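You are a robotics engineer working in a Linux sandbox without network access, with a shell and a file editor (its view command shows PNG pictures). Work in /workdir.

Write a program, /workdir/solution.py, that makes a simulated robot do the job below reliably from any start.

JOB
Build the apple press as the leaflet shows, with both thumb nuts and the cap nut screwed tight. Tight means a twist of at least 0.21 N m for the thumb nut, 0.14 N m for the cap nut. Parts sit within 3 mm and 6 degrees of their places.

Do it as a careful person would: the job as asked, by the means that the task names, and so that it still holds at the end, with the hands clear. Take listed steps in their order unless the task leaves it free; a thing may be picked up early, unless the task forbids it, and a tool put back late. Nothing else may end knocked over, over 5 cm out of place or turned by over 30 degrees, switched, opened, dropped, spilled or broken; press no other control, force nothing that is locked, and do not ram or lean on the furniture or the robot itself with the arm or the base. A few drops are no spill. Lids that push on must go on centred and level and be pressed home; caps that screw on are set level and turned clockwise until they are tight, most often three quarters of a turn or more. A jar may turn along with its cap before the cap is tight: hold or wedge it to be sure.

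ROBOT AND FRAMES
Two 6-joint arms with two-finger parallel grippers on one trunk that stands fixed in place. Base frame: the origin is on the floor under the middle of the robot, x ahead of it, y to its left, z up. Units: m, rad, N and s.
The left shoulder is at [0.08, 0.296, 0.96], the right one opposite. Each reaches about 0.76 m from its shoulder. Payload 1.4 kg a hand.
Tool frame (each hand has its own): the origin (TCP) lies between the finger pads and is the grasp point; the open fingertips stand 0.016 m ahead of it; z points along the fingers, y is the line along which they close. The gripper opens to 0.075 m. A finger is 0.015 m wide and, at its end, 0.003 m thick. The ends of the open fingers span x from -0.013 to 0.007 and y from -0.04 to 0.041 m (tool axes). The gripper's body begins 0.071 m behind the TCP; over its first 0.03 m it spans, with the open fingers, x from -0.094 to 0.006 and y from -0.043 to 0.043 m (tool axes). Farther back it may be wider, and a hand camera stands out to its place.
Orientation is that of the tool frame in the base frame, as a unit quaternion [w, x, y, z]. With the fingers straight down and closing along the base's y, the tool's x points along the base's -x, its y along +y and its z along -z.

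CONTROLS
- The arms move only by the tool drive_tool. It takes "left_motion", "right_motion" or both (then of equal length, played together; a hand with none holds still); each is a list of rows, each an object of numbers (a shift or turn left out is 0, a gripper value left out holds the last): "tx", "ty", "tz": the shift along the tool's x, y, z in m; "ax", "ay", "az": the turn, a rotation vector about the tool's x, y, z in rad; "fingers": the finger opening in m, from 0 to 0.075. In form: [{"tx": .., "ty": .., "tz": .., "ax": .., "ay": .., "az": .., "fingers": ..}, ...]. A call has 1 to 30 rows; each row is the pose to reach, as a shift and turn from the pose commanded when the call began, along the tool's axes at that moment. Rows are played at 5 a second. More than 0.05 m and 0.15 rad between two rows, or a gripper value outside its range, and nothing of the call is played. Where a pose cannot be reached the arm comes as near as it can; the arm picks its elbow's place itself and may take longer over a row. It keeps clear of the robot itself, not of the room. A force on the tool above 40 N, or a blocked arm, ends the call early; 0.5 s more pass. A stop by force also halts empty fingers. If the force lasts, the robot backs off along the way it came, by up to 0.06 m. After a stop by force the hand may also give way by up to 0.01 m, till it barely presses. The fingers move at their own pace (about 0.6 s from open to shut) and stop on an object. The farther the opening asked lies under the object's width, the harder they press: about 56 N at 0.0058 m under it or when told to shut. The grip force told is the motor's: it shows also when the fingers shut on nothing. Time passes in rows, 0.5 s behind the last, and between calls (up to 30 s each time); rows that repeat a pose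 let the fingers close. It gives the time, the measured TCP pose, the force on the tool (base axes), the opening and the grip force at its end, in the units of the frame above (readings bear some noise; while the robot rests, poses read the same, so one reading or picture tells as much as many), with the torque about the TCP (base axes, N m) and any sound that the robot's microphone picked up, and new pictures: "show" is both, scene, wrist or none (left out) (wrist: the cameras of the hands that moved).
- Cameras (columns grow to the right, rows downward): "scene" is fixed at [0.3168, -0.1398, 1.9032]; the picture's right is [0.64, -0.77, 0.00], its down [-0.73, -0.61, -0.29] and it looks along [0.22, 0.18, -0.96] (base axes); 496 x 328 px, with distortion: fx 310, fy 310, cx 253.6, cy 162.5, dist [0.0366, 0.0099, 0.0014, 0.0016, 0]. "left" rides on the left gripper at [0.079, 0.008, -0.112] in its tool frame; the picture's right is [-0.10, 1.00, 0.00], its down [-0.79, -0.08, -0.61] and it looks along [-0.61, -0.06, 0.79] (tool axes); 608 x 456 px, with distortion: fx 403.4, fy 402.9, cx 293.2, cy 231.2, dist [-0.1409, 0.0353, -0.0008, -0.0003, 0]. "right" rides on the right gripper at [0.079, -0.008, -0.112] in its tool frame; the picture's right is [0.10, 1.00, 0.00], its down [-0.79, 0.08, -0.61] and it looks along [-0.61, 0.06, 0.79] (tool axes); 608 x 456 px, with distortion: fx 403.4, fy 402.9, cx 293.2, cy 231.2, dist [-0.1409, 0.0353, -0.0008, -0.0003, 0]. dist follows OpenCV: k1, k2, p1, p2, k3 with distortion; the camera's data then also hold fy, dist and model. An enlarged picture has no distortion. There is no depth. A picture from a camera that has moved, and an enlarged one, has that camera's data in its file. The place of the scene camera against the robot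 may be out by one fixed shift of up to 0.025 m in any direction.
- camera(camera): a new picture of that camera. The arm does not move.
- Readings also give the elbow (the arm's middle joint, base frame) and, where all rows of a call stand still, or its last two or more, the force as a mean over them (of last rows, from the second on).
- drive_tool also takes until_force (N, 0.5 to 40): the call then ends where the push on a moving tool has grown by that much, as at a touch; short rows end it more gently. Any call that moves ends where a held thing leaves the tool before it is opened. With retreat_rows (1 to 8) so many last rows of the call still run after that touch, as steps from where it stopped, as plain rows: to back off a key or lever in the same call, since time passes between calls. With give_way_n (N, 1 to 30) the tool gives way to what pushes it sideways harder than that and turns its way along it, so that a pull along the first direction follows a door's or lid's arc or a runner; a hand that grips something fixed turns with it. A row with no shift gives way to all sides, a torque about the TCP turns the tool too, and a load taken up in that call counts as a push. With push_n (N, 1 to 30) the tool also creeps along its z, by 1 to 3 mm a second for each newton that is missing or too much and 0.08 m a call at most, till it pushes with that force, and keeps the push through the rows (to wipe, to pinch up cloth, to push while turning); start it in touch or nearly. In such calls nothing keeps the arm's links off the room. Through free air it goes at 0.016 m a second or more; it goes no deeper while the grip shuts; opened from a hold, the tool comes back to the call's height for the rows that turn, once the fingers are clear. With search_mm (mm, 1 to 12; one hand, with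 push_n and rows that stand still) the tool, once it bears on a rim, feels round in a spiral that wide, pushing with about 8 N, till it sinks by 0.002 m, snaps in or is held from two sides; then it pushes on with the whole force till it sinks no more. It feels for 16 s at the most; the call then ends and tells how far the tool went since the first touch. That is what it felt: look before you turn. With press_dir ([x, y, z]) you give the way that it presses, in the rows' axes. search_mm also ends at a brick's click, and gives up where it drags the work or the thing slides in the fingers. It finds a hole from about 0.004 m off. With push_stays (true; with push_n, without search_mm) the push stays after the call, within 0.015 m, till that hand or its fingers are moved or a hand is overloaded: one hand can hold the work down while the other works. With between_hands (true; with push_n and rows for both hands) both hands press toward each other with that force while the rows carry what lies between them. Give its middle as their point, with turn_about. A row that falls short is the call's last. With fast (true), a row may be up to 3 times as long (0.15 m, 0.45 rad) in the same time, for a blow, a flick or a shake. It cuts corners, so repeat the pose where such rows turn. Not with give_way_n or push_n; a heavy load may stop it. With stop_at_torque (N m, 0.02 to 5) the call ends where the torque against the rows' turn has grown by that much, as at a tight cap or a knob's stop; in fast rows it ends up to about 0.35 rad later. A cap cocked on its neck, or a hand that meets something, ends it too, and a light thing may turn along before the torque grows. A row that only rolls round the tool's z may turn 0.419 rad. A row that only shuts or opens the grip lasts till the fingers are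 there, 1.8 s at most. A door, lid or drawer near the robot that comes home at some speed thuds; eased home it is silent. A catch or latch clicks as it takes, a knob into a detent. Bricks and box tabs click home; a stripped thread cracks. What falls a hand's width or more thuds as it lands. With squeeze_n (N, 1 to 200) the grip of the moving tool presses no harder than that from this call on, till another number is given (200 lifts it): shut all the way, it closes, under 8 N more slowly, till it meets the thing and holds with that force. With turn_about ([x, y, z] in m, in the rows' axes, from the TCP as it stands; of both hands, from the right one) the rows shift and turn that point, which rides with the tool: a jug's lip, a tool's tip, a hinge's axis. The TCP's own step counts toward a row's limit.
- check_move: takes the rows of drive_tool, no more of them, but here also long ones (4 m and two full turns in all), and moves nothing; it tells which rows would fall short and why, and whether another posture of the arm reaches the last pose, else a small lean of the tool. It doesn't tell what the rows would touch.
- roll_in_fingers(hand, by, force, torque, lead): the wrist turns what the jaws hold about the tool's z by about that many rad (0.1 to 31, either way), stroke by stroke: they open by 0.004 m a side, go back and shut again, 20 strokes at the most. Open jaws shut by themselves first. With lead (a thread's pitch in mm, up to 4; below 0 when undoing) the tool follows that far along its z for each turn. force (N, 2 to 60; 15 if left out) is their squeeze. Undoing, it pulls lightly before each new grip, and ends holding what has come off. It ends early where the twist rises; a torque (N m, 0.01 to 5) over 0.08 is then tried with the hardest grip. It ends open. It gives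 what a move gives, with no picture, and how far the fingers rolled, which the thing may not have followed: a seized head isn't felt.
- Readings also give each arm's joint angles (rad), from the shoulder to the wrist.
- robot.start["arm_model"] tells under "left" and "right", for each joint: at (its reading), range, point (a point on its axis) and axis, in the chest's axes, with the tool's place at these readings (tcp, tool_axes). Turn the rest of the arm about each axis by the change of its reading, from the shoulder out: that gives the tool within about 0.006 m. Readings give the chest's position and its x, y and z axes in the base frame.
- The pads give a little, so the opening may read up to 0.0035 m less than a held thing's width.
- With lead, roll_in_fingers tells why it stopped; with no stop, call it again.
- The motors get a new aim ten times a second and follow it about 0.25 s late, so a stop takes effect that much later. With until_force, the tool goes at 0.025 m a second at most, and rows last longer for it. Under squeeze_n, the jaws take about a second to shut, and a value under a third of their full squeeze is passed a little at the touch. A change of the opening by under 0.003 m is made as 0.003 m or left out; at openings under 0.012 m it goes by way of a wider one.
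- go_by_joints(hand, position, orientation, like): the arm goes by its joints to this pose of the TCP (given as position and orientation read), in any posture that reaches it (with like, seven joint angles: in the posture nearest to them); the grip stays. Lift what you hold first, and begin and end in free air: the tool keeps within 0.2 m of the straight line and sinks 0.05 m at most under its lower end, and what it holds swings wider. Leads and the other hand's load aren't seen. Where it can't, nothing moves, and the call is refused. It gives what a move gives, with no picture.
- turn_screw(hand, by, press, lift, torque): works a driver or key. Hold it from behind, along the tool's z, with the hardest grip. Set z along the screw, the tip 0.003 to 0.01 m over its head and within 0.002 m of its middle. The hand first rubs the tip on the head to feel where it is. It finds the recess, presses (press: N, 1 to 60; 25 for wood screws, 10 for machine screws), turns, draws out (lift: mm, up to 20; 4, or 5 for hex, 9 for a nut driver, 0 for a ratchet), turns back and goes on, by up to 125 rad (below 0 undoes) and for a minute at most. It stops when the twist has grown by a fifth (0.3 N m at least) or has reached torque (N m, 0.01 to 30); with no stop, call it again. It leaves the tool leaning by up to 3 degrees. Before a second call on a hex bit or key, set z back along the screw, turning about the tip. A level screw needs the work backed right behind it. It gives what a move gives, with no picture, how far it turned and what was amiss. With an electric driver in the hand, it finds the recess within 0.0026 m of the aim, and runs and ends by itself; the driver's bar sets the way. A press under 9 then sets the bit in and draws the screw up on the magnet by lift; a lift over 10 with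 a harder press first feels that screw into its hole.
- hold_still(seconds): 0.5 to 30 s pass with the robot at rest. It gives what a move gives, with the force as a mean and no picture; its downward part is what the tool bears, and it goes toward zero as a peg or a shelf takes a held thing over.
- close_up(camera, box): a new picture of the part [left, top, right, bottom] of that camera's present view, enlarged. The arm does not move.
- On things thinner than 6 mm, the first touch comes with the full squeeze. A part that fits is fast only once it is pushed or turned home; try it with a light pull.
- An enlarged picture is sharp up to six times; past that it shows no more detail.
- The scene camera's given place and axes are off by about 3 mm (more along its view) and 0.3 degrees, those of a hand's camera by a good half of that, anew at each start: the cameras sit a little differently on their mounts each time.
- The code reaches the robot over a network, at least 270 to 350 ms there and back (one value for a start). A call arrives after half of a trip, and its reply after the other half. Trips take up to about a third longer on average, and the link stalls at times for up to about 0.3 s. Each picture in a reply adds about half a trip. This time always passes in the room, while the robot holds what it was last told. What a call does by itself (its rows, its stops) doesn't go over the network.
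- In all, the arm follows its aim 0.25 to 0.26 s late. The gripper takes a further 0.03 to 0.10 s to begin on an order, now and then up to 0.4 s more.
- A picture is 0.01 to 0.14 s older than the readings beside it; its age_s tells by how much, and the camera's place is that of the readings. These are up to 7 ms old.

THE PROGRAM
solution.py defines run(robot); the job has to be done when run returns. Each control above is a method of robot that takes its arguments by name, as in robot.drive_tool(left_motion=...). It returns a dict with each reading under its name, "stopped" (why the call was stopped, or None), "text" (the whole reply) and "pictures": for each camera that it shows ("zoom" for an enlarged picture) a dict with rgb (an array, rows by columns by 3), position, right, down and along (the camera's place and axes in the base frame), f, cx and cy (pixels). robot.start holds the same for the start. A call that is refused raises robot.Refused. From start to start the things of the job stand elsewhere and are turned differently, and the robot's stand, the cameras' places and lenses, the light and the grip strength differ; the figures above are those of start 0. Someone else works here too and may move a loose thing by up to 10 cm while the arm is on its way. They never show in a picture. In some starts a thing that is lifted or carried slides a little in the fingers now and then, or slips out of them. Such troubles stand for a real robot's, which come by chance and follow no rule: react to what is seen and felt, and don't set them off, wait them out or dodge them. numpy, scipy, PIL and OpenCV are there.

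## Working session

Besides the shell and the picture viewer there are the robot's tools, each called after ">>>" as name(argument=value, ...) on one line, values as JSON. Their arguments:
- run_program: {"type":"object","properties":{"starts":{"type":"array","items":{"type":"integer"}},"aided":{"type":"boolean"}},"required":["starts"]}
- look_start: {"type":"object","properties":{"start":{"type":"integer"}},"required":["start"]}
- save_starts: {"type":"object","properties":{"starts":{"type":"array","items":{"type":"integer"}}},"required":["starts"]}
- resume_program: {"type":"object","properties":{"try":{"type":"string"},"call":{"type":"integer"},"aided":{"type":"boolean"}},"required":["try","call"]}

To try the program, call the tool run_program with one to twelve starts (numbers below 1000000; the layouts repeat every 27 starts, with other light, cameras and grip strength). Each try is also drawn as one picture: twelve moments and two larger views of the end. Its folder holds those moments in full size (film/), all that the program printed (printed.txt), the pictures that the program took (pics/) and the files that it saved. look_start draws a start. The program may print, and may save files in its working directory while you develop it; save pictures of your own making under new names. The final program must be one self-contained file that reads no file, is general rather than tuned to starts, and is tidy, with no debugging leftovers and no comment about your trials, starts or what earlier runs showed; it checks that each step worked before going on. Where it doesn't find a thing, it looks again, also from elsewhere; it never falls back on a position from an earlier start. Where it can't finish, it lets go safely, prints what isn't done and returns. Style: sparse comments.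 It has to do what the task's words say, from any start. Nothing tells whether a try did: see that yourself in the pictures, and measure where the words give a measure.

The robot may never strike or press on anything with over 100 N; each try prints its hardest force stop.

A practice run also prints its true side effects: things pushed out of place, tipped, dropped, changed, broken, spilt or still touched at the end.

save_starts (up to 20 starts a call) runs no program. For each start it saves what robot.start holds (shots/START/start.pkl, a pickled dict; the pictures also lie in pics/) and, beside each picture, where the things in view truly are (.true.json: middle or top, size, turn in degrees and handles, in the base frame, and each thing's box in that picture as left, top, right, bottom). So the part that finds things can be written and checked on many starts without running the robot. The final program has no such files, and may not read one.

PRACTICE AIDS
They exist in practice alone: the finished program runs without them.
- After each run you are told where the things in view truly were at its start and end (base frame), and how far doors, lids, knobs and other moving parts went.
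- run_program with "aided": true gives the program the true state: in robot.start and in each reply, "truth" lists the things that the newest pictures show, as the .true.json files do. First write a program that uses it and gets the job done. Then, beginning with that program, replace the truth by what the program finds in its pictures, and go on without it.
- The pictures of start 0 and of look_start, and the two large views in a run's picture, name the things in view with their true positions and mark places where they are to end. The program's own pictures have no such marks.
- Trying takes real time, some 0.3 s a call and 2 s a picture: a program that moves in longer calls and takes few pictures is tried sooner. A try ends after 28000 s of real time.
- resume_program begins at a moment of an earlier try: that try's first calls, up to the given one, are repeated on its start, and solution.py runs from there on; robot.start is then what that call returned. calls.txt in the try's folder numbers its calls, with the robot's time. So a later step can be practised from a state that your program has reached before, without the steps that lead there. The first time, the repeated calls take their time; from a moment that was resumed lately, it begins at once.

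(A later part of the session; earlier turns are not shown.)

```bash
cd /workdir; cat src/j_handle.py
```

```text
# ---------------------------------------------------------------- handling

BITE = 3.5 * MM
IN_PLACE = 2.4 * MM
CENTRED = 2 * MM
AIMS = [pose()] * 3 + [flat(x, y) for x, y in ngon(1.4 * MM, 4)[[0, 2, 1, 3]]] + [pose()] * 2


class Handler:
    """Picks parts up and sets them in, guided by the cameras."""

    def __init__(self, world, eyes):
        self.world, self.eyes = world, eyes

    def confirm(self, arm, body):
        bodies = [body.parent, body] if body.parent else [body]
        if not self.eyes.look(arm.camera, bodies, corners(body), 30)[-1].good:
            raise Lost(body)

    def reach(self, arm, body, grip):
        arm.make_room([body.T @ grip.T, moved(body.T @ grip.T, 0.08 * UP)])
        arm.travel(moved(body.T @ grip.T, STANDOFF * UP), grip.opening)
        self.confirm(arm, body)
        if norm((body.T @ grip.T - arm.T)[:2, 3]) > 2 * MM:
            arm.glide(moved(body.T @ grip.T, 0.7 * STANDOFF * UP), 0.25)
            self.confirm(arm, body)
        goal = body.T @ grip.T
        arm.glide(moved(goal, MM * UP), 0.25)
        for _ in range(2):
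            note('reach miss', ((arm.T - goal)[:3, 3] / MM).round(1), mmdeg(inv(goal) @ arm.T)[3:])  # dev
            if norm((goal - arm.T)[:3, 3]) < 2.5 * MM:
                return
            arm.steer(np.zeros(3), goal[:3, 3])
        if norm((goal - arm.T)[:3, 3]) > 4 * MM:
            arm.rise(STANDOFF)
            raise Setback(f'the fingers met something at the {body.name}')

    def close(self, arm, grip):
        reply = arm.grip(0)
        note('closed', round(arm.width / MM, 1), 'of', grip.width / MM, reply[arm.side + '_grasp_force'])  # dev
        return abs(arm.width - grip.width + 1.5 * MM) < 3.5 * MM

    def take(self, arm, body, grip):
        body.tried.append(grip)
        self.reach(arm, body, grip)
        G = flat(*grip.point, grip.heading)
        pads = inv(grip.T) @ G
        askew = log(inv(arm.T @ pads) @ body.T @ G)
        if not self.close(arm, grip):
            arm.grip(grip.opening)
            arm.rise(STANDOFF)
            raise Lost(body)
        A = adjoint(G)
        arm.origin = Task(arm, [body], [grip], body.parent, [body.nominal], np.array(body.mouths) / MM, force=2,
                          marks=[body.parent] if body.parent else [], play=spread(2, 0.5, 0.7, 2))
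        body.haunts = [(body.parent, body.nominal)]
        body.put(arm, pads @ exp(askew * [1, 0, 1, 0, 1, grip.round]) @ inv(G),
                 A @ spread((1.5, 0.35), 1.5, (0.8, 2), 0.5 + 1.5 * grip.round) @ A.T)
        arm.slide = A @ spread((1, 0.03), 1, (0.1, 1.5), 0.05 + 0.5 * grip.round) @ A.T
        arm.held, arm.gripped = body, arm.width
        arm.rise(lift(body))

    def error(self, task, body, seat):
        """The part's offset from its seat, in the seat's frame."""
        return log(inv(task.frame() @ seat) @ body.T)

    def aim(self, task, body, seat, height):
        return task.frame() @ flat(z=height) @ seat @ inv(body.rel)

    def views(self, task, body, seat):
        points = np.vstack([corners(body), apply(task.frame() @ seat, level(ngon(0.03, 8), 0))])
        return [self.eyes.shoot(arm.camera, points, 25) for arm in (task.arm.other, task.arm)]

    def watch(self, task, body, seat):
        """Measures the part against its seat with both hand cameras; tells whether it was seen."""
        views = self.views(task, body, seat)
        for view in views:
            self.eyes.register(view, task.marks)
        seen = [self.world.observe(view, body).good for view in views]
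        T, A = body.relative(task.parent)  # dev
        note('  error', mmdeg(inv(seat) @ T), 'sd', np.sqrt(np.diag(A @ self.world.P @ A.T)) / np.r_[[MM] * 3, [DEG] * 3])  # dev
        return any(seen)

    def track(self, task, body, seat, doubt):
        """Finds the part in the hand, where it may have slid."""
        for share in (doubt, 25):
            body.loosen(share * task.arm.slide)
            if self.watch(task, body, seat):
                return
        raise Setback(f'the {body.name} cannot be made out in the hand')

    @staticmethod
    def jolted(task):
        for mark in task.marks:
            mark.loosen(mark.kind.rattle)

    def lower(self, task, body, seat, height, force, speed=0.2):
        arm = task.arm
        path = arm.line(self.aim(task, body, seat, height), speed)
        path = np.vstack([path, path[-1:]])
        reply = arm.push(path, np.outer(np.linspace(0, 1, len(path) + 1)[1:] ** 2, -force * UP), body.rel[:3, 3])
        note('  lowered to', round(height / MM, 1), force, mmdeg(exp(self.error(task, body, seat))), reply[arm.side + '_contact_force'])  # dev
        return self.error(task, body, seat)[2]

    def arc(self, task, body, seat, height, q=None):
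        """Where the shoulder alone would bring the part at a height: its turn, the miss, and the joints' bearing on it."""
        arm, goal = task.arm, inv(task.frame() @ flat(z=height) @ seat)
        q = start = arm.angles if q is None else q

        def miss(q):
            return log(goal @ arm.place(q) @ body.rel)

        for _ in range(2):
            J = np.array([miss(q + 1e-4 * unit) - miss(q) for unit in np.eye(6)]).T / 1e-4
            q = q - SHOULDER * miss(q)[2] / J[2, 1]
        return q - start, miss(q), J - np.outer(J[:, 1], J[2]) / J[2, 1]

    def hover(self, task, body, seat, height):
        arm = task.arm
        arm.anchor()
        q = arm.solve(self.aim(task, body, seat, height))[0]
        q += self.arc(task, body, seat, task.over(height), q)[0]
        arm.follow(arm.timed([arm.angles, q], 0.3))
        if height == task.entry and norm((arm.place(q) - arm.T)[:3, 3]) > 0.013:
            note('  hooked', (arm.place(q) - arm.T)[:3, 3] / MM)  # dev
            arm.rise(0.025)
            arm.follow(arm.timed([arm.angles, q], 0.3))
        arm.relax()

    def trim(self, task, body, seat, height):
        """Nudges as few joints as will do until the shoulder's arc meets the seat; tells how far it was off."""
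        arm, first = task.arm, None
        for count in range(10):
            _, miss, J = self.arc(task, body, seat, height)
            note('  trim', mmdeg(exp(miss)), 'at', round((self.error(task, body, seat)[2] - height) / MM, 1))  # dev
            miss, J = miss / task.leeway, J / task.leeway[:, None]
            first = norm(miss) if first is None else first
            if norm(miss) < 1 + 0.15 * max(count - 4, 0):
                break
            best = np.inf, None
            for pick in product((0, 1), (0,), (0, 1), (0, 1), (0, 1), (0, 1)):
                if any(pick):
                    A = J * pick
                    step = np.linalg.solve(A.T @ A + 30 * np.eye(6), -A.T @ miss) * pick
                    score = norm(miss + A @ step) ** 2 + 0.15 * ((A * SCATTER) ** 2).sum()
                    best = min(best, (score, step), key=lambda choice: choice[0])
            rise = self.arc(task, body, seat, task.over(height), arm.angles + best[1])[0]
            step = best[1] + rise * (abs(rise[1]) > task.over(height) - height)
            before = arm.angles  # dev
            arm.nudge(step)
            note('    nudge', (step * 1000).round(1), ((arm.angles - before) * 1000).round(1))  # dev
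        return first

    def swing(self, task, body, seat, height, force=0.0):
        """Lowers the part by the shoulder alone, the only move that keeps to its path."""
        arm = task.arm
        lead = SHOULDER * arm.give(arm.angles, -force * UP, body.rel[:3, 3])
        arm.nudge(self.arc(task, body, seat, height)[0], lead)
        note('  swung to', round(height / MM, 1), force, mmdeg(exp(self.error(task, body, seat))))  # dev
        return self.error(task, body, seat)[2]

    def line_up(self, task, body, seat, height):
        self.hover(task, body, seat, height)
        for doubt in (1, 0):
            if height in task.mouths:
                self.track(task, body, seat, doubt)
            else:
                body.loosen(doubt * task.arm.slide)
                self.watch(task, body, seat)
            if self.trim(task, body, seat, height) < 3:
                break

    def approach(self, task, body, seat, *later):
        arm = task.arm
        arm.make_room([*later] + [self.aim(task, body, seat, height) for height in (task.release, task.entry + 0.05)])
        above = self.aim(task, body, seat, task.entry + 1.7 * task.hover)
        arm.travel(moved(above, self.way_out(arm, above)))
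        body.haunts.append((task.parent, seat))
        self.take_stock(task, body, seat, later)

    def take_stock(self, task, body, seat, later=(), elsewhere=False):
        """Brings the idle hand's camera to the seat and measures everything afresh."""
        arm, mouth = task.arm, task.frame() @ flat(z=task.entry) @ seat
        rim = level(1.1 * body.shape.corners[body.shape.corners[:, 2] < 1.5 * MM, :2], MM)
        stand_by(arm.other, np.vstack([apply(mouth, rim), apply(mouth, rim + 0.012 * UP), apply(body.T, rim)]),
                 [arm.solve(T)[0] for T in (self.aim(task, body, seat, task.release), *later)], elsewhere)
        self.jolted(task)
        self.track(task, body, seat, 4)

    def enter(self, task, body, seat, mouth):
        """Brings the part past a height at which it can catch."""
        for k, aim in enumerate(AIMS):
            if k in (2, 7):
                self.take_stock(task, body, seat, elsewhere=True)
            placing = task, body, seat @ aim
            self.line_up(*placing, mouth)
            depth = mouth - self.swing(*placing, mouth - 0.008, 0.5)
            if 0.4 * BITE < depth < BITE:
                depth = mouth - self.swing(*placing, mouth - 0.009, 1)
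            self.jolted(task)
            if depth > BITE:
                return
            self.swing(*placing, task.over(mouth))
        raise Setback(f'the {body.name} does not go in')

    @staticmethod
    def way_out(arm, T):
        """The shortest free, straight way from a pose to where the part has room to be a little off."""
        least = min(arm.clearance(arm.solve(T)[0]) - 1.5 * MM, 5 * MM)
        ways = [UP] + [np.r_[way, rise] for rise in (0.9, 0.4) for way in ngon(np.sqrt(1 - rise ** 2), 12)]
        best = 0.0, 0 * UP
        for length in np.arange(0, 0.15, 0.01):
            for way in ways[:1 if length == 0 else None]:
                q, room = arm.solve(moved(T, length * way))
                gap = arm.clearance(q, cap=0.013) if room > 0.04 else -1
                if gap > 0.012:
                    return length * way
                if gap < least:
                    ways = [other for other in ways if other is not way]
                elif gap > best[0] + MM:
                    best = gap, length * way
        return best[1]

    def press_home(self, task, body, seat):
        placing, home = (task, body, seat, task.release), 1.5 * task.release + 3 * MM
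        if not task.centred and self.lower(*placing, task.force) < home:
            return
        for more in (0, 3, 6):
            self.line_up(*placing)
            if self.swing(*placing, task.force + more) < home:
                return
        raise Setback(f'the {body.name} jams')

    def let_go(self, task, body, grip, seat):
        arm = task.arm
        arm.relax()
        arm.held = None
        body.put(task.parent, seat, task.play)
        body.mouths = task.mouths
        arm.grip(grip.loose)
        self.jolted(task)
        arm.rise(min(task.entry - task.release + 0.015, 0.045), 0.25)

    def misfit(self, task, body, seat):
        """How far the released part is from its seat, as a share of what may pass."""
        for k, doubt in enumerate((task.play, task.play, spread(3, 5, 4, 4))):
            if k == 1:
                go_and_see(task.arm, apply(task.frame() @ seat, body.shape.centre), 0.28, 40)
            body.put(task.parent, seat, doubt)
            if self.watch(task, body, seat):
                error = self.error(task, body, seat)
                return max(norm(error[:3]) / (CENTRED if task.centred else IN_PLACE), norm(error[3:]) / (4.5 * DEG))
        raise Lost(body)

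    def install(self, task, body, grip, seat):
        self.approach(task, body, seat)
        for mouth in task.mouths:
            self.enter(task, body, seat, mouth)
        self.press_home(task, body, seat)
        self.let_go(task, body, grip, seat)

    def fit(self, task):
        """Sets a part in, and does it over while it sits badly and can be gripped again."""
        body = task.bodies[0]
        for tries_left in (3, 2, 1, 0):
            if body.parent is task.parent:
                misfit = self.misfit(task, body, body.nominal)
                (tell if misfit > 0.7 else note)('  placed', body.name, mmdeg(inv(body.nominal) @ body.rel))  # dev
                if misfit < 1 or not tries_left or not task.feasible():
                    break
            body, grip, seat = task.plan()
            note('plan', task.arm.side, body.name, f'cost {task.cost:.1f} pitch {grip.pitch / DEG:.0f} width {grip.width / MM}', grip.point)  # dev
            task.bodies = [body]
            self.take(task.arm, body, grip)
            self.install(task, body, grip, seat)
        if misfit > 2:
            raise Setback(f'the {body.name} does not sit in its place')
        body.seat = body.nominal

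    def straighten(self, task):
        """Turns a seated part back into line without lifting it."""
        arm, (body, grip, seat) = task.arm, task.plan()
        self.reach(arm, body, grip)
        if self.close(arm, grip):
            arm.glide(task.frame() @ seat @ inv(body.T) @ arm.T, 0.2)
            arm.relax()
            body.put(task.parent, seat, task.play)
        arm.grip(grip.opening)
        arm.rise(STANDOFF)

    def set_down(self, task, body, grip, seat):
        task.arm.travel(self.aim(task, body, seat, task.entry + 0.01))
        self.lower(task, body, seat, 0, task.force)
        self.let_go(task, body, grip, seat)

    def carry(self, task):
        body, grip, seat = task.plan()
        note('carry', body.name, f'cost {task.cost:.1f} pitch {grip.pitch / DEG:.0f}', mmdeg(seat))  # dev
        self.take(task.arm, body, grip)
        self.set_down(task, body, grip, seat)
        self.confirm(task.arm, body)
        body.tried.clear()

    def empty(self, arm):
        """Puts back what the hand holds, or opens it if it grips something fixed."""
        arm.anchor()
        if arm.held:
            task = arm.origin
            if arm.clearance(arm.angles) < 5 * MM:
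                arm.rise(0.04)
            (self.install if task.parent else self.set_down)(task, arm.held, task.grips[0], task.seats[0])
        elif arm.shut:
            arm.grip(min(arm.width + 0.012, OPEN))

    def lay_down(self, arm, spot):
        """Lets go of a part on the table, however it hangs in the hand."""
        body = arm.held
        drop = np.r_[spot - apply(body.T, body.shape.centre)[:2], TABLE - corners(body)[:, 2].min()]
        goal = moved(arm.T, drop)
        arm.travel(moved(goal, STANDOFF * UP))
        arm.push(arm.line(goal, 0.2), -2 * UP, PAD)
        arm.relax()
        body.attach(None)
        arm.held = None
        arm.grip(min(arm.width + 0.015, OPEN))
        arm.rise(STANDOFF)

    def haul(self, body, force, arm, grip, poses):
        self.reach(arm, body, grip)
        if self.close(arm, grip):
            shift = arm.T[:3, 3] - (poses[0] @ grip.T)[:3, 3]
            path = arm.timed([arm.solve(moved(T @ grip.T, shift))[0] for T in poses], 0.3)
            path = np.vstack([[arm.angles] * 2, path, path[-1:], path[-1:]])
            way = (poses[-1] @ grip.T - poses[0] @ grip.T)[:3, 3]
            share = np.interp(np.arange(len(path)), [-1, 2, len(path) - 4, len(path) - 1], [0, 1, 1, 0])
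            reply = arm.push(path, np.outer(share, force * way / norm(way)), PAD)
            note('hauled', mmdeg(inv(poses[-1] @ grip.T) @ arm.T), reply[arm.side + '_contact_force'])  # dev
            arm.relax()
            body.put(None, moved(poses[-1], (arm.T - poses[-1] @ grip.T)[:3, 3] * [1, 1, 0]), spread(8, 0.3, 0.05, 5))
        arm.grip(grip.opening)
        arm.rise(STANDOFF)
```

```bash
cd /workdir; cat src/k_job.py src/l_run.py
```

```text
# ---------------------------------------------------------------- the job

WALLS = {RING: (57.15, 19, 20.8), HOOP: (62.75, 25.2, 2.8)}


class Job:
    def __init__(self, robot):
        self.robot, self.world = robot, World()
        self.world.floor = TABLE + 0.14
        self.left, self.right = (Arm(self.world, robot, side) for side in ('left', 'right'))
        self.eyes = Eyes(self.world, robot)
        self.finder, self.handler = Finder(self.world, self.eyes), Handler(self.world, self.eyes)
        self.stand, self.missing = None, []
        self.progress = 0  # dev

    def every(self, kind):
        return [body for body in self.world.bodies if body.kind is kind]

    def one(self, kind):
        return self.every(kind)[0]

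    def find_stand(self):
        scene = self.eyes.scene
        for _ in range(3):
            self.stand = self.finder.discover(self.eyes.shoot(scene), STAND)
            if self.stand:
                return
        raise Setback('the stand is not in sight')

    def calibrate(self, arm):
        target = self.stand.T[:3, 3] + 0.08 * UP
        for distance, steep, swing, roll in ((0.4, 45, 0, 0), (0.33, 55, 25, -25), (0.33, 35, -20, 30)):
            go_and_see(arm, target, distance, steep, arm.sign * swing, arm.sign * roll)
            self.eyes.look(arm.camera, [self.stand, arm.hand])

    def survey(self, arm, wanted, spots):
        for swing, (x, y) in product((0, 25, -25), spots):
            missing = [kind for kind in dict.fromkeys(wanted) if len(self.every(kind)) < wanted.count(kind)]
            if not missing:
                return
            try:
                go_and_see(arm, np.array([x, y, TABLE]), 0.42, 20 + 70 * (x - 0.42), swing)
            except Setback:
                continue
            view = self.eyes.shoot(arm.camera)
            for body in [self.stand] + self.every(RING):
                self.world.observe(view, body)
            for kind in missing:
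                while len(self.every(kind)) < wanted.count(kind) and self.finder.discover(view, kind):
                    pass
        if any(len(self.every(kind)) < wanted.count(kind) for kind in wanted):
            raise Setback('a part is not in sight')

    def look_around(self):
        if not self.stand:
            self.find_stand()
        if self.right.T[1, 3] > -0.2:
            self.right.park()
        self.calibrate(self.left)
        self.survey(self.left, [FULL_RACK, BEAM], [(0.45, 0.26), (0.68, 0.26), (0.56, 0.36), (0.38, 0.2), (0.74, 0.12)])
        self.left.park()
        self.calibrate(self.right)
        self.survey(self.right, [RING, WHEEL, HOOP, PLATE, NUT, NUT, CAP],
                    [(0.66, -0.32), (0.53, -0.27), (0.41, -0.25), (0.68, -0.46), (0.45, -0.42), (0.45, -0.08),
                     (0.66, -0.18), (0.58, -0.42), (0.35, -0.3)])
        rack, beam = self.one(FULL_RACK), self.one(BEAM)
        rack.kind, rack.shape = RACK, RACK.shape
        for x, y in SLOTS:
            self.finder.add(STAVE, rack, flat(x, y, STAVE.foot), spread(0.9, 0.2, 0.4, 1))
        self.finder.add(REST, None, grounded(beam.T, TABLE), spread(2, 0.3, 0.05, 1))
        self.world.floor = TABLE
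        self.edge = min(corners(body)[:, 0].min() for body in self.world.bodies if body is not beam)

    def draw_stand_near(self):
        for _ in range(2):
            plan = plan_haul(self.world, self.stand)
            if plan:
                self.handler.haul(self.stand, 23, *plan)
                self.eyes.look(plan[0].camera, [self.stand])
                note('stand at', mmdeg(self.stand.T), 'wanted', mmdeg(plan[2][-1]))  # dev

    def relocate(self, body):
        """Seeks a part where it was, where it has been or was going, and on the table round about."""
        for swing, (parent, T) in product((0, 25, -25), [(body.parent, body.rel)] + body.haunts):
            x, y, z = apply(parent.T @ T, body.shape.centre) if parent else (*T[:2, 3], TABLE + 0.02)
            arm = self.left if y > 0.1 else self.right
            try:
                arm.other.park()
                go_and_see(arm, np.array([x, y, z]), 0.4, 40 if parent or swing else 20 + 70 * (x - 0.42), swing)
            except Setback:
                continue
            view = self.eyes.shoot(arm.camera)
            self.world.observe(view, self.stand)
            if (self.finder.recognise(arm.camera, body, parent, T)
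                    or self.finder.rediscover(view, body, (x - 0.14, x + 0.14, y - 0.14, y + 0.14))):
                return
        raise Setback(f'the {body.name} is lost')

    def recover(self):
        for arm in self.world.arms:
            self.handler.empty(arm)
        for arm in self.world.arms:
            arm.park()
        while self.missing:
            self.relocate(self.missing[-1])
            self.missing[-1].tried.clear()
            self.world.bodies.append(self.missing.pop())

    def abandon(self):
        """Gets the hands empty and clear after the job has failed."""
        for arm in self.world.arms:
            for spot in [None] + (self.free_spots(arm.held, [arm]) if arm.held else []):
                try:
                    self.handler.lay_down(arm, spot) if spot else self.handler.empty(arm)
                    arm.park()
                    break
                except (Setback, self.robot.Refused):
                    if not arm.held:
                        break

    def attempt(self, step):
        """Does a step, clearing up after each setback; gives the last one if it cannot be done."""
        trouble = None
        for _ in range(6):
            try:
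                if trouble:
                    self.recover()
                return step()
            except (Setback, self.robot.Refused, np.linalg.LinAlgError,
                    Exception,  # dev
                    ) as setback:
                if not isinstance(setback, Setback): traceback.print_exc(file=sys.stdout)  # dev
                trouble = setback
                tell('SETBACK', trouble, traceback.extract_tb(trouble.__traceback__)[-2].name)  # dev
                if isinstance(trouble, Lost) and trouble.body not in self.missing:
                    self.world.bodies.remove(trouble.body)
                    self.missing.append(trouble.body)
        return trouble

    def staffed(self, task):
        """Gives the task to the other arm if that does it better, and hands the part over if neither can."""
        arm = task.arm
        if not task.feasible(8):
            cost, task.arm = task.cost, arm.other
            if not task.feasible(min(cost - 1, 10)):
                task.arm = arm
                if cost > 12 and len(task.bodies) == 1 and not task.bodies[0].parent:
                    self.hand_over(task, task.bodies[0])
        return task

    def fit(self, task):
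        self.handler.fit(self.staffed(task))

    def screw(self, task):
        if not task.bodies[0].parent:
            _, grip, seat = self.staffed(task).plan()
            Screwing(self.handler, task, grip).catch(seat)
        grip = task.turning_grip()
        Screwing(self.handler, task, grip).drive()

    def fit_ring(self):
        self.fit(Task(self.right, self.every(RING), wall_grips(*WALLS[RING]), self.stand, eight(39.8), [21.4], 13,
                      marks=[self.stand], leeway=(1.8, 2, 3)))

    def fit_stave(self):
        ring, staves = self.one(RING), self.every(STAVE)
        pockets = [P @ flat(57.15 * MM) for P in eight(0)]
        pockets = [P for P in pockets if all(stave.seat is None or norm((P - stave.seat)[:2, 3]) > 0.02 for stave in staves)]
        P = max(pockets, key=lambda P: norm(((ring.T @ P)[:3, 3] - self.left.linkage.foot)[:2]))
        staves = [stave for stave in staves if stave.seat is None]
        strays = [stave for stave in staves if stave.parent is not self.one(RACK)]
        self.fit(StaveTask(self.left, strays[:1] or staves, stave_grips(), ring, [P, P @ flat(yaw=np.pi)], [19.8], force=6,
                           marks=[self.stand, ring]))

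    def fit_hoop(self):
        ring = self.one(RING)
        self.fit(Task(self.right, self.every(HOOP), wall_grips(*WALLS[HOOP]), ring, eight(94.5), [15.5], 1, force=1.5,
                      marks=[self.stand, ring] + self.every(STAVE), leeway=(1, 1.5, 2), centred=True,
                      play=spread(1.3, 0.5, 0.4, 1)))

    def fit_plate(self):
        seats = [flat(z=61.2 * MM, yaw=k * np.pi / 12) for k in range(24)]
        self.fit(Task(self.right, self.every(PLATE), round_grips(63.5, 27, 9), self.stand, seats, [102], 1, force=1,
                      marks=[self.stand, self.one(HOOP)], leeway=(0.95, 2, 8), centred=True,
                      play=spread(1.3, 0.4, 0.2, 1)))

    def fit_beam(self):
        self.fit(Task(self.left, self.every(BEAM), round_grips(34, 15.8, 9), self.stand, eight(185)[::4], [27], force=8,
                      marks=[self.stand, self.one(HOOP)], leeway=(1, 1.5, 0.5), hover=19))

    def fit_nut(self, arm):
        stud = max((flat(x, 0, 203 * MM) for x in (-98.5 * MM, 98.5 * MM)), key=lambda T: arm.sign * (self.stand.T @ T)[1, 3])
        nuts = [nut for nut in self.every(NUT) if nut.seat is None]
        nut = max(nuts, key=lambda nut: bool(nut.parent) + norm(nut.T[:3, 3] - arm.other.linkage.foot))
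        self.screw(ScrewTask(arm, [nut], round_grips(13, 29.5, 9), self.stand, [stud], [9], thread=1.5, torque=0.21,
                             marks=[self.stand, self.one(BEAM)]))

    def wheel_task(self, seats):
        beam = self.one(BEAM)
        return Task(self.right, self.every(WHEEL), round_grips(12.5, 32, 5, 4, np.pi / 4), beam, seats, [21.2, 11],
                    force=4, marks=[self.stand, beam], leeway=(0.7, 2, 2.5), play=spread(0.5, 0.7, 0.7, 4))

    def fit_wheel(self):
        self.fit(self.wheel_task(eight(50)[::2]))

    def fit_cap(self):
        """The wheel has play on its square, and is set straight again if the work on the cap has turned it."""
        beam, wheel = self.one(BEAM), self.one(WHEEL)
        for _ in range(3):
            self.screw(ScrewTask(self.right, self.every(CAP), round_grips(13.5, 26.5, 9), beam, [flat(z=64 * MM)], [7.2],
                                 thread=1.25, torque=0.14, marks=[self.stand, beam, wheel]))
            task = self.wheel_task([wheel.seat])
            misfit = self.handler.misfit(task, wheel, wheel.seat)
            (tell if misfit > 0.7 else note)('  wheel', mmdeg(inv(wheel.seat) @ wheel.rel))  # dev
            if misfit < 1:
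                return
            self.handler.straighten(self.staffed(task))

    def hand_over(self, task, body):
        """Sets a part down where the task's arm can take it, or drags it nearer if it cannot be lifted."""
        home = body.rel
        for arm, limit in product((task.arm.other, task.arm), (9, 14)):
            carry = Task(arm, [body], task.grips, None, [home], [16], force=1, play=spread(2.5, 0.3, 0.05, 0.01))
            for x, y in self.free_spots(body, [arm, task.arm]) if carry.feasible() else ():
                body.rel = moved(home, [x, y, 0] - home[:3, 3] * [1, 1, 0])
                carry.seats, fine = [body.rel @ flat(yaw=k * np.pi / 12) for k in range(24)], task.feasible(9)
                body.rel = home
                if fine and carry.feasible(limit):
                    return self.handler.carry(carry)
        if task.feasible():
            return None
        arm = min(self.world.arms, key=lambda arm: norm(home[:3, 3] - arm.linkage.foot))
        plan = plan_drag(arm, body, far_grips(*WALLS[body.kind]) if body.kind in WALLS else task.grips)
        if not plan:
            raise Setback(f'the {body.name} is out of reach')
        self.handler.haul(body, 1.5, *plan)
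        raise Lost(body)

    def free_spots(self, body, arms):
        """Clear places on the table, the handiest for these arms first."""
        radius = norm((corners(body) - apply(body.T, body.shape.centre))[:, :2]).max()

        def room(spot):
            P = np.array([[*spot, TABLE + z] for z in (0.01, 0.04, 0.08)])
            return min(other.shape.distance(apply(inv(other.T), P), np.zeros(3), 0.2) for other in self.world.bodies
                       if other is not body) - radius

        spots = product(np.arange(self.edge + radius, 0.6, 0.02), np.arange(-0.4, 0.31, 0.02))
        spots = [(max(norm(spot - arm.linkage.foot[:2]) for arm in arms) - 4 * min(room(spot), 0.04), spot)
                 for spot in spots if room(spot) > 0.012]
        return [spot for _, spot in sorted(spots)[:12]]

    def steps(self):
        return ([('look', self.look_around), ('stand', self.draw_stand_near), ('ring', self.fit_ring)]
                + [(f'stave{k + 1}', self.fit_stave) for k in range(8)]
                + [('hoop', self.fit_hoop), ('plate', self.fit_plate), ('beam', self.fit_beam),
                   ('nut1', lambda: self.fit_nut(self.right)), ('nut2', lambda: self.fit_nut(self.left)),
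                   ('wheel', self.fit_wheel), ('cap', self.fit_cap), ('clear', self.recover)])


def eight(z):
    return [flat(z=z * MM, yaw=k * np.pi / 4) for k in range(8)]


def run(robot):
    job = Job(robot)
    steps = job.steps()
    for k, (name, step) in enumerate(steps):
        trouble = job.attempt(step)
        if trouble:
            job.abandon()
            print(f'Stopped because {trouble}. Not done:', ', '.join(name for name, _ in steps[k:]))
            return
    print('The apple press is built.')
```

```bash
cd /workdir; cat src/h_find.py src/g_see.py src/e_world.py
```

```text
# ---------------------------------------------------------------- finding the parts

RATTLE = {'stand': (0.15, 0.02, 0.01, 0.05), 'stave': (0.2, 0.05, 0.8, 0.3), 'hoop': (1, 0.1, 0.1, 0.5),
          'wheel': (0.3, 0.1, 0.3, 4)}


class Kind:
    """A sort of part: the heights and yaws by which it is sought, where it may lie, and its tint."""

    def __init__(self, name, shape, levels=(), yaws=(0,), area=None, tint=None, mass=0.0, foot=0.0, sunk=16.3):
        self.rattle = spread(*RATTLE.get(name, (0.3, 0.1, 0.1, 0.3)))
        self.name, self.shape, self.area, self.tint, self.mass = name, shape, area, tint, mass
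        self.levels, self.yaws, self.foot = np.array(levels) * MM, np.array(yaws) * DEG, foot * MM
        self.sunk = sunk * MM


def loaded_rack():
    s = rack_shape()
    stave = stave_shape()
    s.lines, s.circles = list(s.lines), []
    for x, y in SLOTS:
        s.lines += list(stave.lines + [x, y, 10 * MM])
        s.hulls += [H + [x, y, 10 * MM] for H in stave.hulls]
    return s.done()


LEFT, RIGHT = (0.27, 0.87, 0.0, 0.52), (0.27, 0.85, -0.61, 0.08)
GREY, WARM, RED = (-0.4, 0.3), (0.1, 3), (0.4, 3)
STAND = Kind('stand', stand_shape(), (53.5, 61.2, 47.6), range(-135, -44, 6), (0.4, 0.78, -0.2, 0.2))
FULL_RACK = Kind('rack', loaded_rack(), (10, 104.5, 116.3), range(-135, -44, 3), LEFT, WARM)
BEAM = Kind('beam', beam_shape(), (0, 16.9), range(-180, 0, 3), LEFT, RED, 0.52, 51.7, 31)
RING = Kind('ring', ring_shape(), (20,), range(0, 45, 5), RIGHT, GREY, 0.18)
HOOP = Kind('hoop', hoop_shape(), (0, 25.6), range(0, 45, 5), RIGHT, GREY, 0.1)
PLATE = Kind('plate', plate_shape(), (14.1, 68.9), [0], RIGHT, WARM, 0.1)
WHEEL = Kind('wheel', wheel_shape(), (6.8, 9.95, 12.6), range(0, 90, 9), RIGHT, GREY, 0.15)
NUT = Kind('thumb nut', nut_shape(), (17,), [0], RIGHT, WARM, 0.04)
CAP = Kind('cap nut', cap_shape(), (6.1, 16.2, 20.2), [0], RIGHT, GREY, 0.04)
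STAVE = Kind('stave', stave_shape(), mass=0.04, foot=10)
RACK, REST = Kind('rack', rack_shape()), Kind('rest', rest_shape())


def proposals(view, kind, area, count, mask):
    """Likely poses on the table, found in the picture as if seen from straight above."""
    cell = (1.2 if kind.shape.radius < 0.03 else 2) * MM
    P, D, _ = kind.shape.outline(UP * 100, 2.5 * cell)
    pad = int(norm(P[:, :2]).max() / cell) + 2
    nx, ny = int((area[1] - area[0]) / cell), int((area[3] - area[2]) / cell)
    x, y = np.meshgrid(area[0] + np.arange(-pad, nx + pad) * cell, area[2] + np.arange(-pad, ny + pad) * cell)
    score, total = np.zeros((len(kind.yaws), ny, nx), np.float32), 0
    for z in kind.levels:
        C = apply(inv(view.camera.T), np.dstack([x, y, np.full_like(x, TABLE + kind.foot + z)]))
        u, v = view.pixels(C).astype(np.float32).transpose(2, 0, 1)
        maps = edge_maps(cv2.remap(view.image, u, v, cv2.INTER_LINEAR, borderMode=cv2.BORDER_REPLICATE))
        maps *= cv2.remap(mask, u, v, cv2.INTER_NEAREST)
        i = np.flatnonzero((np.abs(P[:, 2] - z) < 0.6 * MM) & (np.abs(D[:, 2]) < 0.1))
        i = i[::len(i) // 110 + 1]
        total += len(i)
        for layer, yaw in zip(score, kind.yaws):
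            cells = np.round(turned(P[i, :2], yaw) / cell).astype(int) + pad
            for (u, v), k in zip(cells, direction_bins(turned(D[i, :2], yaw + np.pi / 2))):
                layer += maps[k, v:v + ny, u:u + nx]
    best, found = score.max(0) / total, []
    while len(found) < count and best.max() > 0.07:
        v, u = np.unravel_index(best.argmax(), best.shape)
        found.append(flat(area[0] + u * cell, area[2] + v * cell, TABLE + kind.foot, kind.yaws[score[:, v, u].argmax()]))
        note('  proposal', kind.name, round(float(best.max()), 2), found[-1][:2, 3])  # dev
        cv2.circle(best, (int(u), int(v)), int(0.012 / cell), -1e3, -1)
    return found


def warmth(match):
    """How much redder than blue a matched thing is, compared with the picture as a whole."""
    view, P = match.view, match.shape.skin(4 * MM)
    P = P[::len(P) // 400 + 1]
    C = apply(match.T, P[~match.shape.hides(P, inv(match.T)[:3, 3], -0.5 * MM)])
    around = apply(match.T, level(ngon(1.3 * norm(P[:, :2]).max() + 0.008, 40), P[:, 2].min()))
    tints = []
    for points in (C, around):
        uv = np.clip(view.pixels(points[~match.screens(points)]), 0, view.size - 1).astype(int)
        colours = np.log(view.rgb[uv[:, 1], uv[:, 0]] + 4.0)
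        tints.append(np.median(colours[:, 0] - colours[:, 2]) if len(uv) else 0)
    return tints[0] - tints[1]


class Finder:
    def __init__(self, world, eyes):
        self.world, self.eyes = world, eyes
        self.probe = Body(world, 'probe', None, None, pose(), np.zeros((6, 6)))

    def add(self, kind, parent, T, S):
        body = Body(self.world, kind.name, kind.shape, parent, T, S)
        body.kind, body.mass, body.mouths = kind, kind.mass, [kind.sunk]
        self.world.bodies.append(body)
        return body

    def unexplained(self, view):
        """A mask of the pixels that show none of the things already known."""
        mask = np.ones(view.size[::-1], np.uint8)
        for body in self.world.bodies + [arm.hand for arm in self.world.arms]:
            T = inv(view.camera.T) @ body.T
            for C in [apply(T, H) for H in body.shape.hulls]:
                if C[:, 2].min() > 0.01:
                    cv2.fillConvexPoly(mask, cv2.convexHull(np.int32(view.pixels(C))), 0)
        return cv2.erode(mask, np.ones((5, 5)), borderValue=0)

    def spot(self, view, kind, area=None):
        """Seeks a part in a view and checks it in an enlarged picture; gives its pose and covariance."""
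        probe = self.probe
        probe.name, probe.shape = kind.name + '?', kind.shape
        S = spread(4, 0.3 + 20 * kind.foot, 0.05, 3 if len(kind.yaws) > 1 else 0.01)
        for T in proposals(view, kind, area or kind.area, 3, self.unexplained(view)):
            probe.put(None, T, S)
            match = self.world.match(view, probe)
            probe.put(None, grounded(view.camera.T @ match.T, T[2, 3]), S)
            if match.quality < 0.52 or match.share < 0.55 or not self.stands_free(probe):
                continue
            match = self.world.match(self.eyes.shoot(view.camera, corners(probe), 25), probe)
            note('  check', kind.name, f'q={match.quality:.2f} s={match.surprise:.1f} share={match.share:.2f}', match.count >= 12 and round(warmth(match), 2))  # dev
            if match.quality > 0.6 and match.surprise < 6 and (not kind.tint or kind.tint[0] < warmth(match) < kind.tint[1]):
                return grounded(view.camera.T @ match.T, T[2, 3]), S, match.view
        return None

    def stands_free(self, probe):
        P = apply(probe.T, probe.shape.skin(7 * MM))
        return all(body.shape.distance(apply(inv(body.T), P), np.zeros(len(P)), 0.01) > -3 * MM
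                   and norm(body.T[:3, 3] - probe.T[:3, 3]) > 0.018
                   for body in self.world.bodies if body.kind is not REST)

    def discover(self, view, kind):
        found = self.spot(view, kind)
        if found:
            body = self.add(kind, None, *found[:2])
            self.world.observe(found[2], body)
            return body
        return None

    def rediscover(self, view, body, area):
        found = len(body.kind.levels) and self.spot(view, body.kind, area)
        if found:
            body.put(None, *found[:2])
            body.mouths = [body.kind.sunk]
            self.world.observe(found[2], body)
        return bool(found)

    def recognise(self, camera, body, parent, T):
        """Whether a part lies about at a given pose."""
        probe, S = self.probe, spread(3, 2, 2, 3)
        probe.name, probe.shape = body.name + '?', body.shape
        probe.put(parent, T, S)
        view = self.eyes.shoot(camera, corners(probe), 40)
        match = self.world.match(view, probe)
        note('  recognise', body.name, f'q={match.quality:.2f} s={match.surprise:.1f} share={match.share:.2f}')  # dev
        if match.share < 0.12 or match.quality < 0.6 + 4 / max(match.count, 1) or match.surprise > 5:
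            return False
        body.put(parent, T, S)
        return self.world.observe(view, body).good


def grounded(T, z):
    return flat(T[0, 3], T[1, 3], z, yaw_of(T))
# ---------------------------------------------------------------- looking

class Eyes:
    """Takes pictures and folds what they show into the estimate."""

    def __init__(self, world, robot):
        self.world, self.robot = world, robot
        picture = robot.start['pictures']['scene']
        self.scene = Frame(world, None, camera_pose(picture), spread(13, 13, 0.35, 0.35))
        self.scene.name, self.scene.lens = 'scene', Lens(picture)

    def shoot(self, camera, points=None, border=15):
        """A picture, enlarged as far as the points still fit in."""
        lens, picture = camera.lens, None
        if points is not None:
            uv = np.clip(lens.pixels(apply(inv(camera.T), np.array(points))), 0, lens.size)
            share = np.clip(((np.ptp(uv, axis=0) + 2 * border) / lens.size).max(), 0.22, 1)
            if share < 0.85:
                size = share * lens.size
                corner = np.clip((uv.min(0) + uv.max(0) - size) / 2, 1, lens.size - size - 1)
                box = [int(round(c)) for c in np.r_[corner, corner + size]]
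                picture = self.robot.close_up(camera=camera.name, box=box)['pictures']['zoom']
        picture = picture or self.robot.camera(camera=camera.name)['pictures'][camera.name]
        if camera.parent:
            camera.parent.forget(0.02)
        return View(picture, camera)

    def register(self, view, marks):
        """Matches the things that should be in place, and again with more doubt if they are not."""
        matches = [self.world.observe(view, mark) for mark in marks]
        if sum(match.count * (1 if match.good else -1) for match in matches) < -60:
            view.camera.parent.forget(0.9)
            marks[0].loosen(spread(3, 0.1, 0.05, 1.5))
            matches = [self.world.observe(view, mark) for mark in marks]
        return matches

    def look(self, camera, bodies, points=None, border=15):
        view = self.shoot(camera, points, border)
        return [self.world.observe(view, body) for body in bodies]


def viewpoint(arm, target, distance, heading, steep, roll=0.0):
    """The tool pose from which the camera has the target in front of the fingers."""
    sight = leaning((0, 0, 0), heading, steep)[:3, 2]
    T = pose(turn(roll * sight)) @ leaning((0, 0, 0), heading, steep - 25 * DEG)
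    return moved(T, target - distance * sight - apply(T, arm.mount[:3, 3]))


def go_and_see(arm, target, distance, steep, swing=0.0, roll=0.0, fingers=None):
    """Moves the camera to the free viewpoint nearest to the one asked for (angles in degrees)."""
    ahead = np.arctan2(*(target - arm.linkage.foot)[1::-1])
    choices = sorted(product((0, 0.04, -0.03, 0.08, 0.13), (0, 7, -7, 15, -15, 25, -25, 35), (0, 15, -15, 30, -30)),
                     key=lambda c: (c[0] / 0.04) ** 2 + (c[1] / 10) ** 2 + (c[2] / 15) ** 2)
    tries = 0
    for far, lean, aside in choices:
        q, room = arm.solve(viewpoint(arm, target, distance + far, ahead + (swing + aside) * DEG,
                                      (steep + lean) * DEG, roll * DEG))
        if room > 0.15 and tries < 5 and arm.clearance(q, fingers) > 0.02 and arm.apart(q, fingers) > ELBOW_ROOM:
            path, tries = arm.route(q, max(fingers or 0, arm.width)), tries + 1
            if path is not None:
                return arm.follow(path, fingers)
    raise Setback('no free viewpoint')


def stand_by(arm, points, theirs, elsewhere=False):
    """Takes the idle arm to where its camera sees most of the points, across the other camera's view."""
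    target, camera = points.mean(0), arm.camera
    ahead, other = (np.arctan2(*(target - p)[1::-1]) for p in (arm.linkage.foot, arm.other.camera.T[:3, 3]))

    def worth(q):
        if min(arm.apart(q, None, their) for their in [None] + theirs) < ELBOW_ROOM + 0.01:
            return -np.inf
        T = arm.place(q) @ camera.rel
        stale = elsewhere and norm((T - camera.T)[:3, 3]) < 0.1
        C, sight = apply(inv(T), points), target - T[:3, 3]
        seen = camera.lens.inside(camera.lens.pixels(C), 40) & ~arm.world.screens(camera, None, T)(C)
        seen &= ~arm.hand.shape.hides(apply(camera.rel, C), camera.rel[:3, 3], 8 * MM)
        across = abs(np.sin(np.arctan2(sight[1], sight[0]) - other)) * norm(sight[:2]) / norm(sight)
        return seen.mean() * (1.5 + across) - 1.2 * norm(sight) - stale

    choices = [arm.solve(viewpoint(arm, target, distance, ahead + swing * DEG, steep * DEG))
               for distance, steep, swing in product((0.33, 0.42), (35, 48, 60, 70), (-40, -20, 0, 20, 40))]
    choices = sorted(((worth(q), q) for q, room in choices if room > 0.15), key=lambda choice: -choice[0])
    present = worth(arm.angles)
    note('  stand by', round(present, 2), [round(c[0], 2) for c in choices[:4]])  # dev
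    for value, q in choices[:12]:
        if value <= present + 0.2:
            break
        path = arm.route(q) if arm.clearance(q) > 0.02 else None
        if path is not None:
            arm.follow(path)
            break


def corners(body):
    return apply(body.T, body.shape.corners)


# ---------------------------------------------------------------- the estimate

class Frame:
    """A pose on its parent (or in the room) whose error is part of the filter."""

    def __init__(self, world, parent, T, S):
        self.world, self.parent, self.rel, self.nominal = world, parent, T, T
        self.states = world.add(self, S)

    @property
    def T(self):
        return self.parent.T @ self.rel if self.parent else self.rel

    def jacobian(self):
        J = np.zeros((6, len(self.world.P)))
        if self.parent:
            J = adjoint(inv(self.rel)) @ self.parent.jacobian()
        J[:, self.states] += np.eye(6)
        return J

    def correct(self, dx):
        self.rel = self.rel @ exp(dx)

    def loosen(self, S):
        self.world.P[self.states, self.states] += S

    def put(self, parent, T, S):
        """Forgets the pose and starts from a new one."""
        self.parent, self.rel, self.nominal = parent, T, T
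        self.world.P[self.states] = self.world.P[:, self.states] = 0
        self.loosen(S)

    def attach(self, parent):
        """Keeps the pose, but from now on rides on another parent."""
        rel = inv(parent.T) @ self.T if parent else self.T
        J, P = self.jacobian(), self.world.P
        if parent:
            J -= adjoint(inv(rel)) @ parent.jacobian()
        P[self.states] = J @ P
        P[:, self.states] = P @ J.T
        self.parent, self.rel = parent, rel

    def relative(self, base):
        """The pose in another frame, and its Jacobian."""
        T = inv(base.T) @ self.T
        return T, self.jacobian() - adjoint(inv(T)) @ base.jacobian()


class Body(Frame):
    def __init__(self, world, name, shape, parent, T, S):
        super().__init__(world, parent, T, S)
        self.name, self.shape = name, shape
        self.seat, self.haunts, self.tried = None, [], []


class World:
    def __init__(self):
        self.P, self.frames = np.zeros((0, 0)), []
        self.bodies, self.arms = [], []

    def add(self, frame, S):
        n = len(self.P)
        self.P = np.pad(self.P, (0, len(S)))
        self.P[n:, n:] = S
        self.frames.append(frame)
        return slice(n, len(self.P))

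    def correct(self, dx):
        for frame in self.frames:
            frame.correct(dx[frame.states])

    def take_readings(self, reply):
        for arm in self.arms:
            arm.take_readings(reply)

    def screens(self, camera, body, at=None):
        """A test for points, in the camera's frame, that something other than the body hides."""
        eye = inv(camera.T if at is None else at)
        hands = [arm.hand for arm in self.arms if at is None or arm.camera is not camera]
        solids = [(b.shape, inv(eye @ b.T)) for b in self.bodies + hands if b is not body]
        balls = [arm.balls() for arm in self.arms if arm.camera is not camera]
        centres, radii = apply(eye, np.vstack([b[0] for b in balls])), np.concatenate([b[1] for b in balls])

        def blocked(C, centres, radii):
            t = np.clip(C @ centres.T / (C * C).sum(1)[:, None], 0, 1)
            return norm(t[..., None] * C[:, None] - centres) < radii

        def test(C):
            hidden = blocked(C, centres, radii).any(1)
            for shape, T in solids:
                near = blocked(C, apply(inv(T), shape.centre)[None], shape.radius)[:, 0]
                i = np.flatnonzero(near & ~hidden)
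                if len(i):
                    hidden[i] = shape.hides(apply(T, C[i]), T[:3, 3], 0.2 * MM)
            return hidden
        return test

    def match(self, view, body):
        T, A = body.relative(view.camera)
        return Match(view, body.shape, T, A @ self.P @ A.T, self.screens(view.camera, body)).run()

    def accept(self, match, body):
        """Iterated Kalman update with the pose that the match has found."""
        camera, dx = match.view.camera, np.zeros(len(self.P))
        for _ in range(3 if norm(log(inv(match.prior) @ match.T)[3:]) > 0.5 * DEG else 1):
            T, A = body.relative(camera)
            PA = self.P @ A.T
            new = PA @ match.tug(log(inv(T) @ match.T) + A @ dx, A @ PA)
            self.correct(new - dx)
            dx = new
        self.P -= PA @ np.linalg.solve(np.eye(6) + match.information @ A @ PA, match.information) @ PA.T
        self.P = (self.P + self.P.T) / 2

    def observe(self, view, body):
        match = self.match(view, body)
        if match.good:
            if match.surprise > 4.5:
                body.loosen(spread(0.5, 0.3, 0.4, 0.5) if body.parent else spread(0.3, 0.02, 0.01, 0.1))
            self.accept(match, body)
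        return match
```

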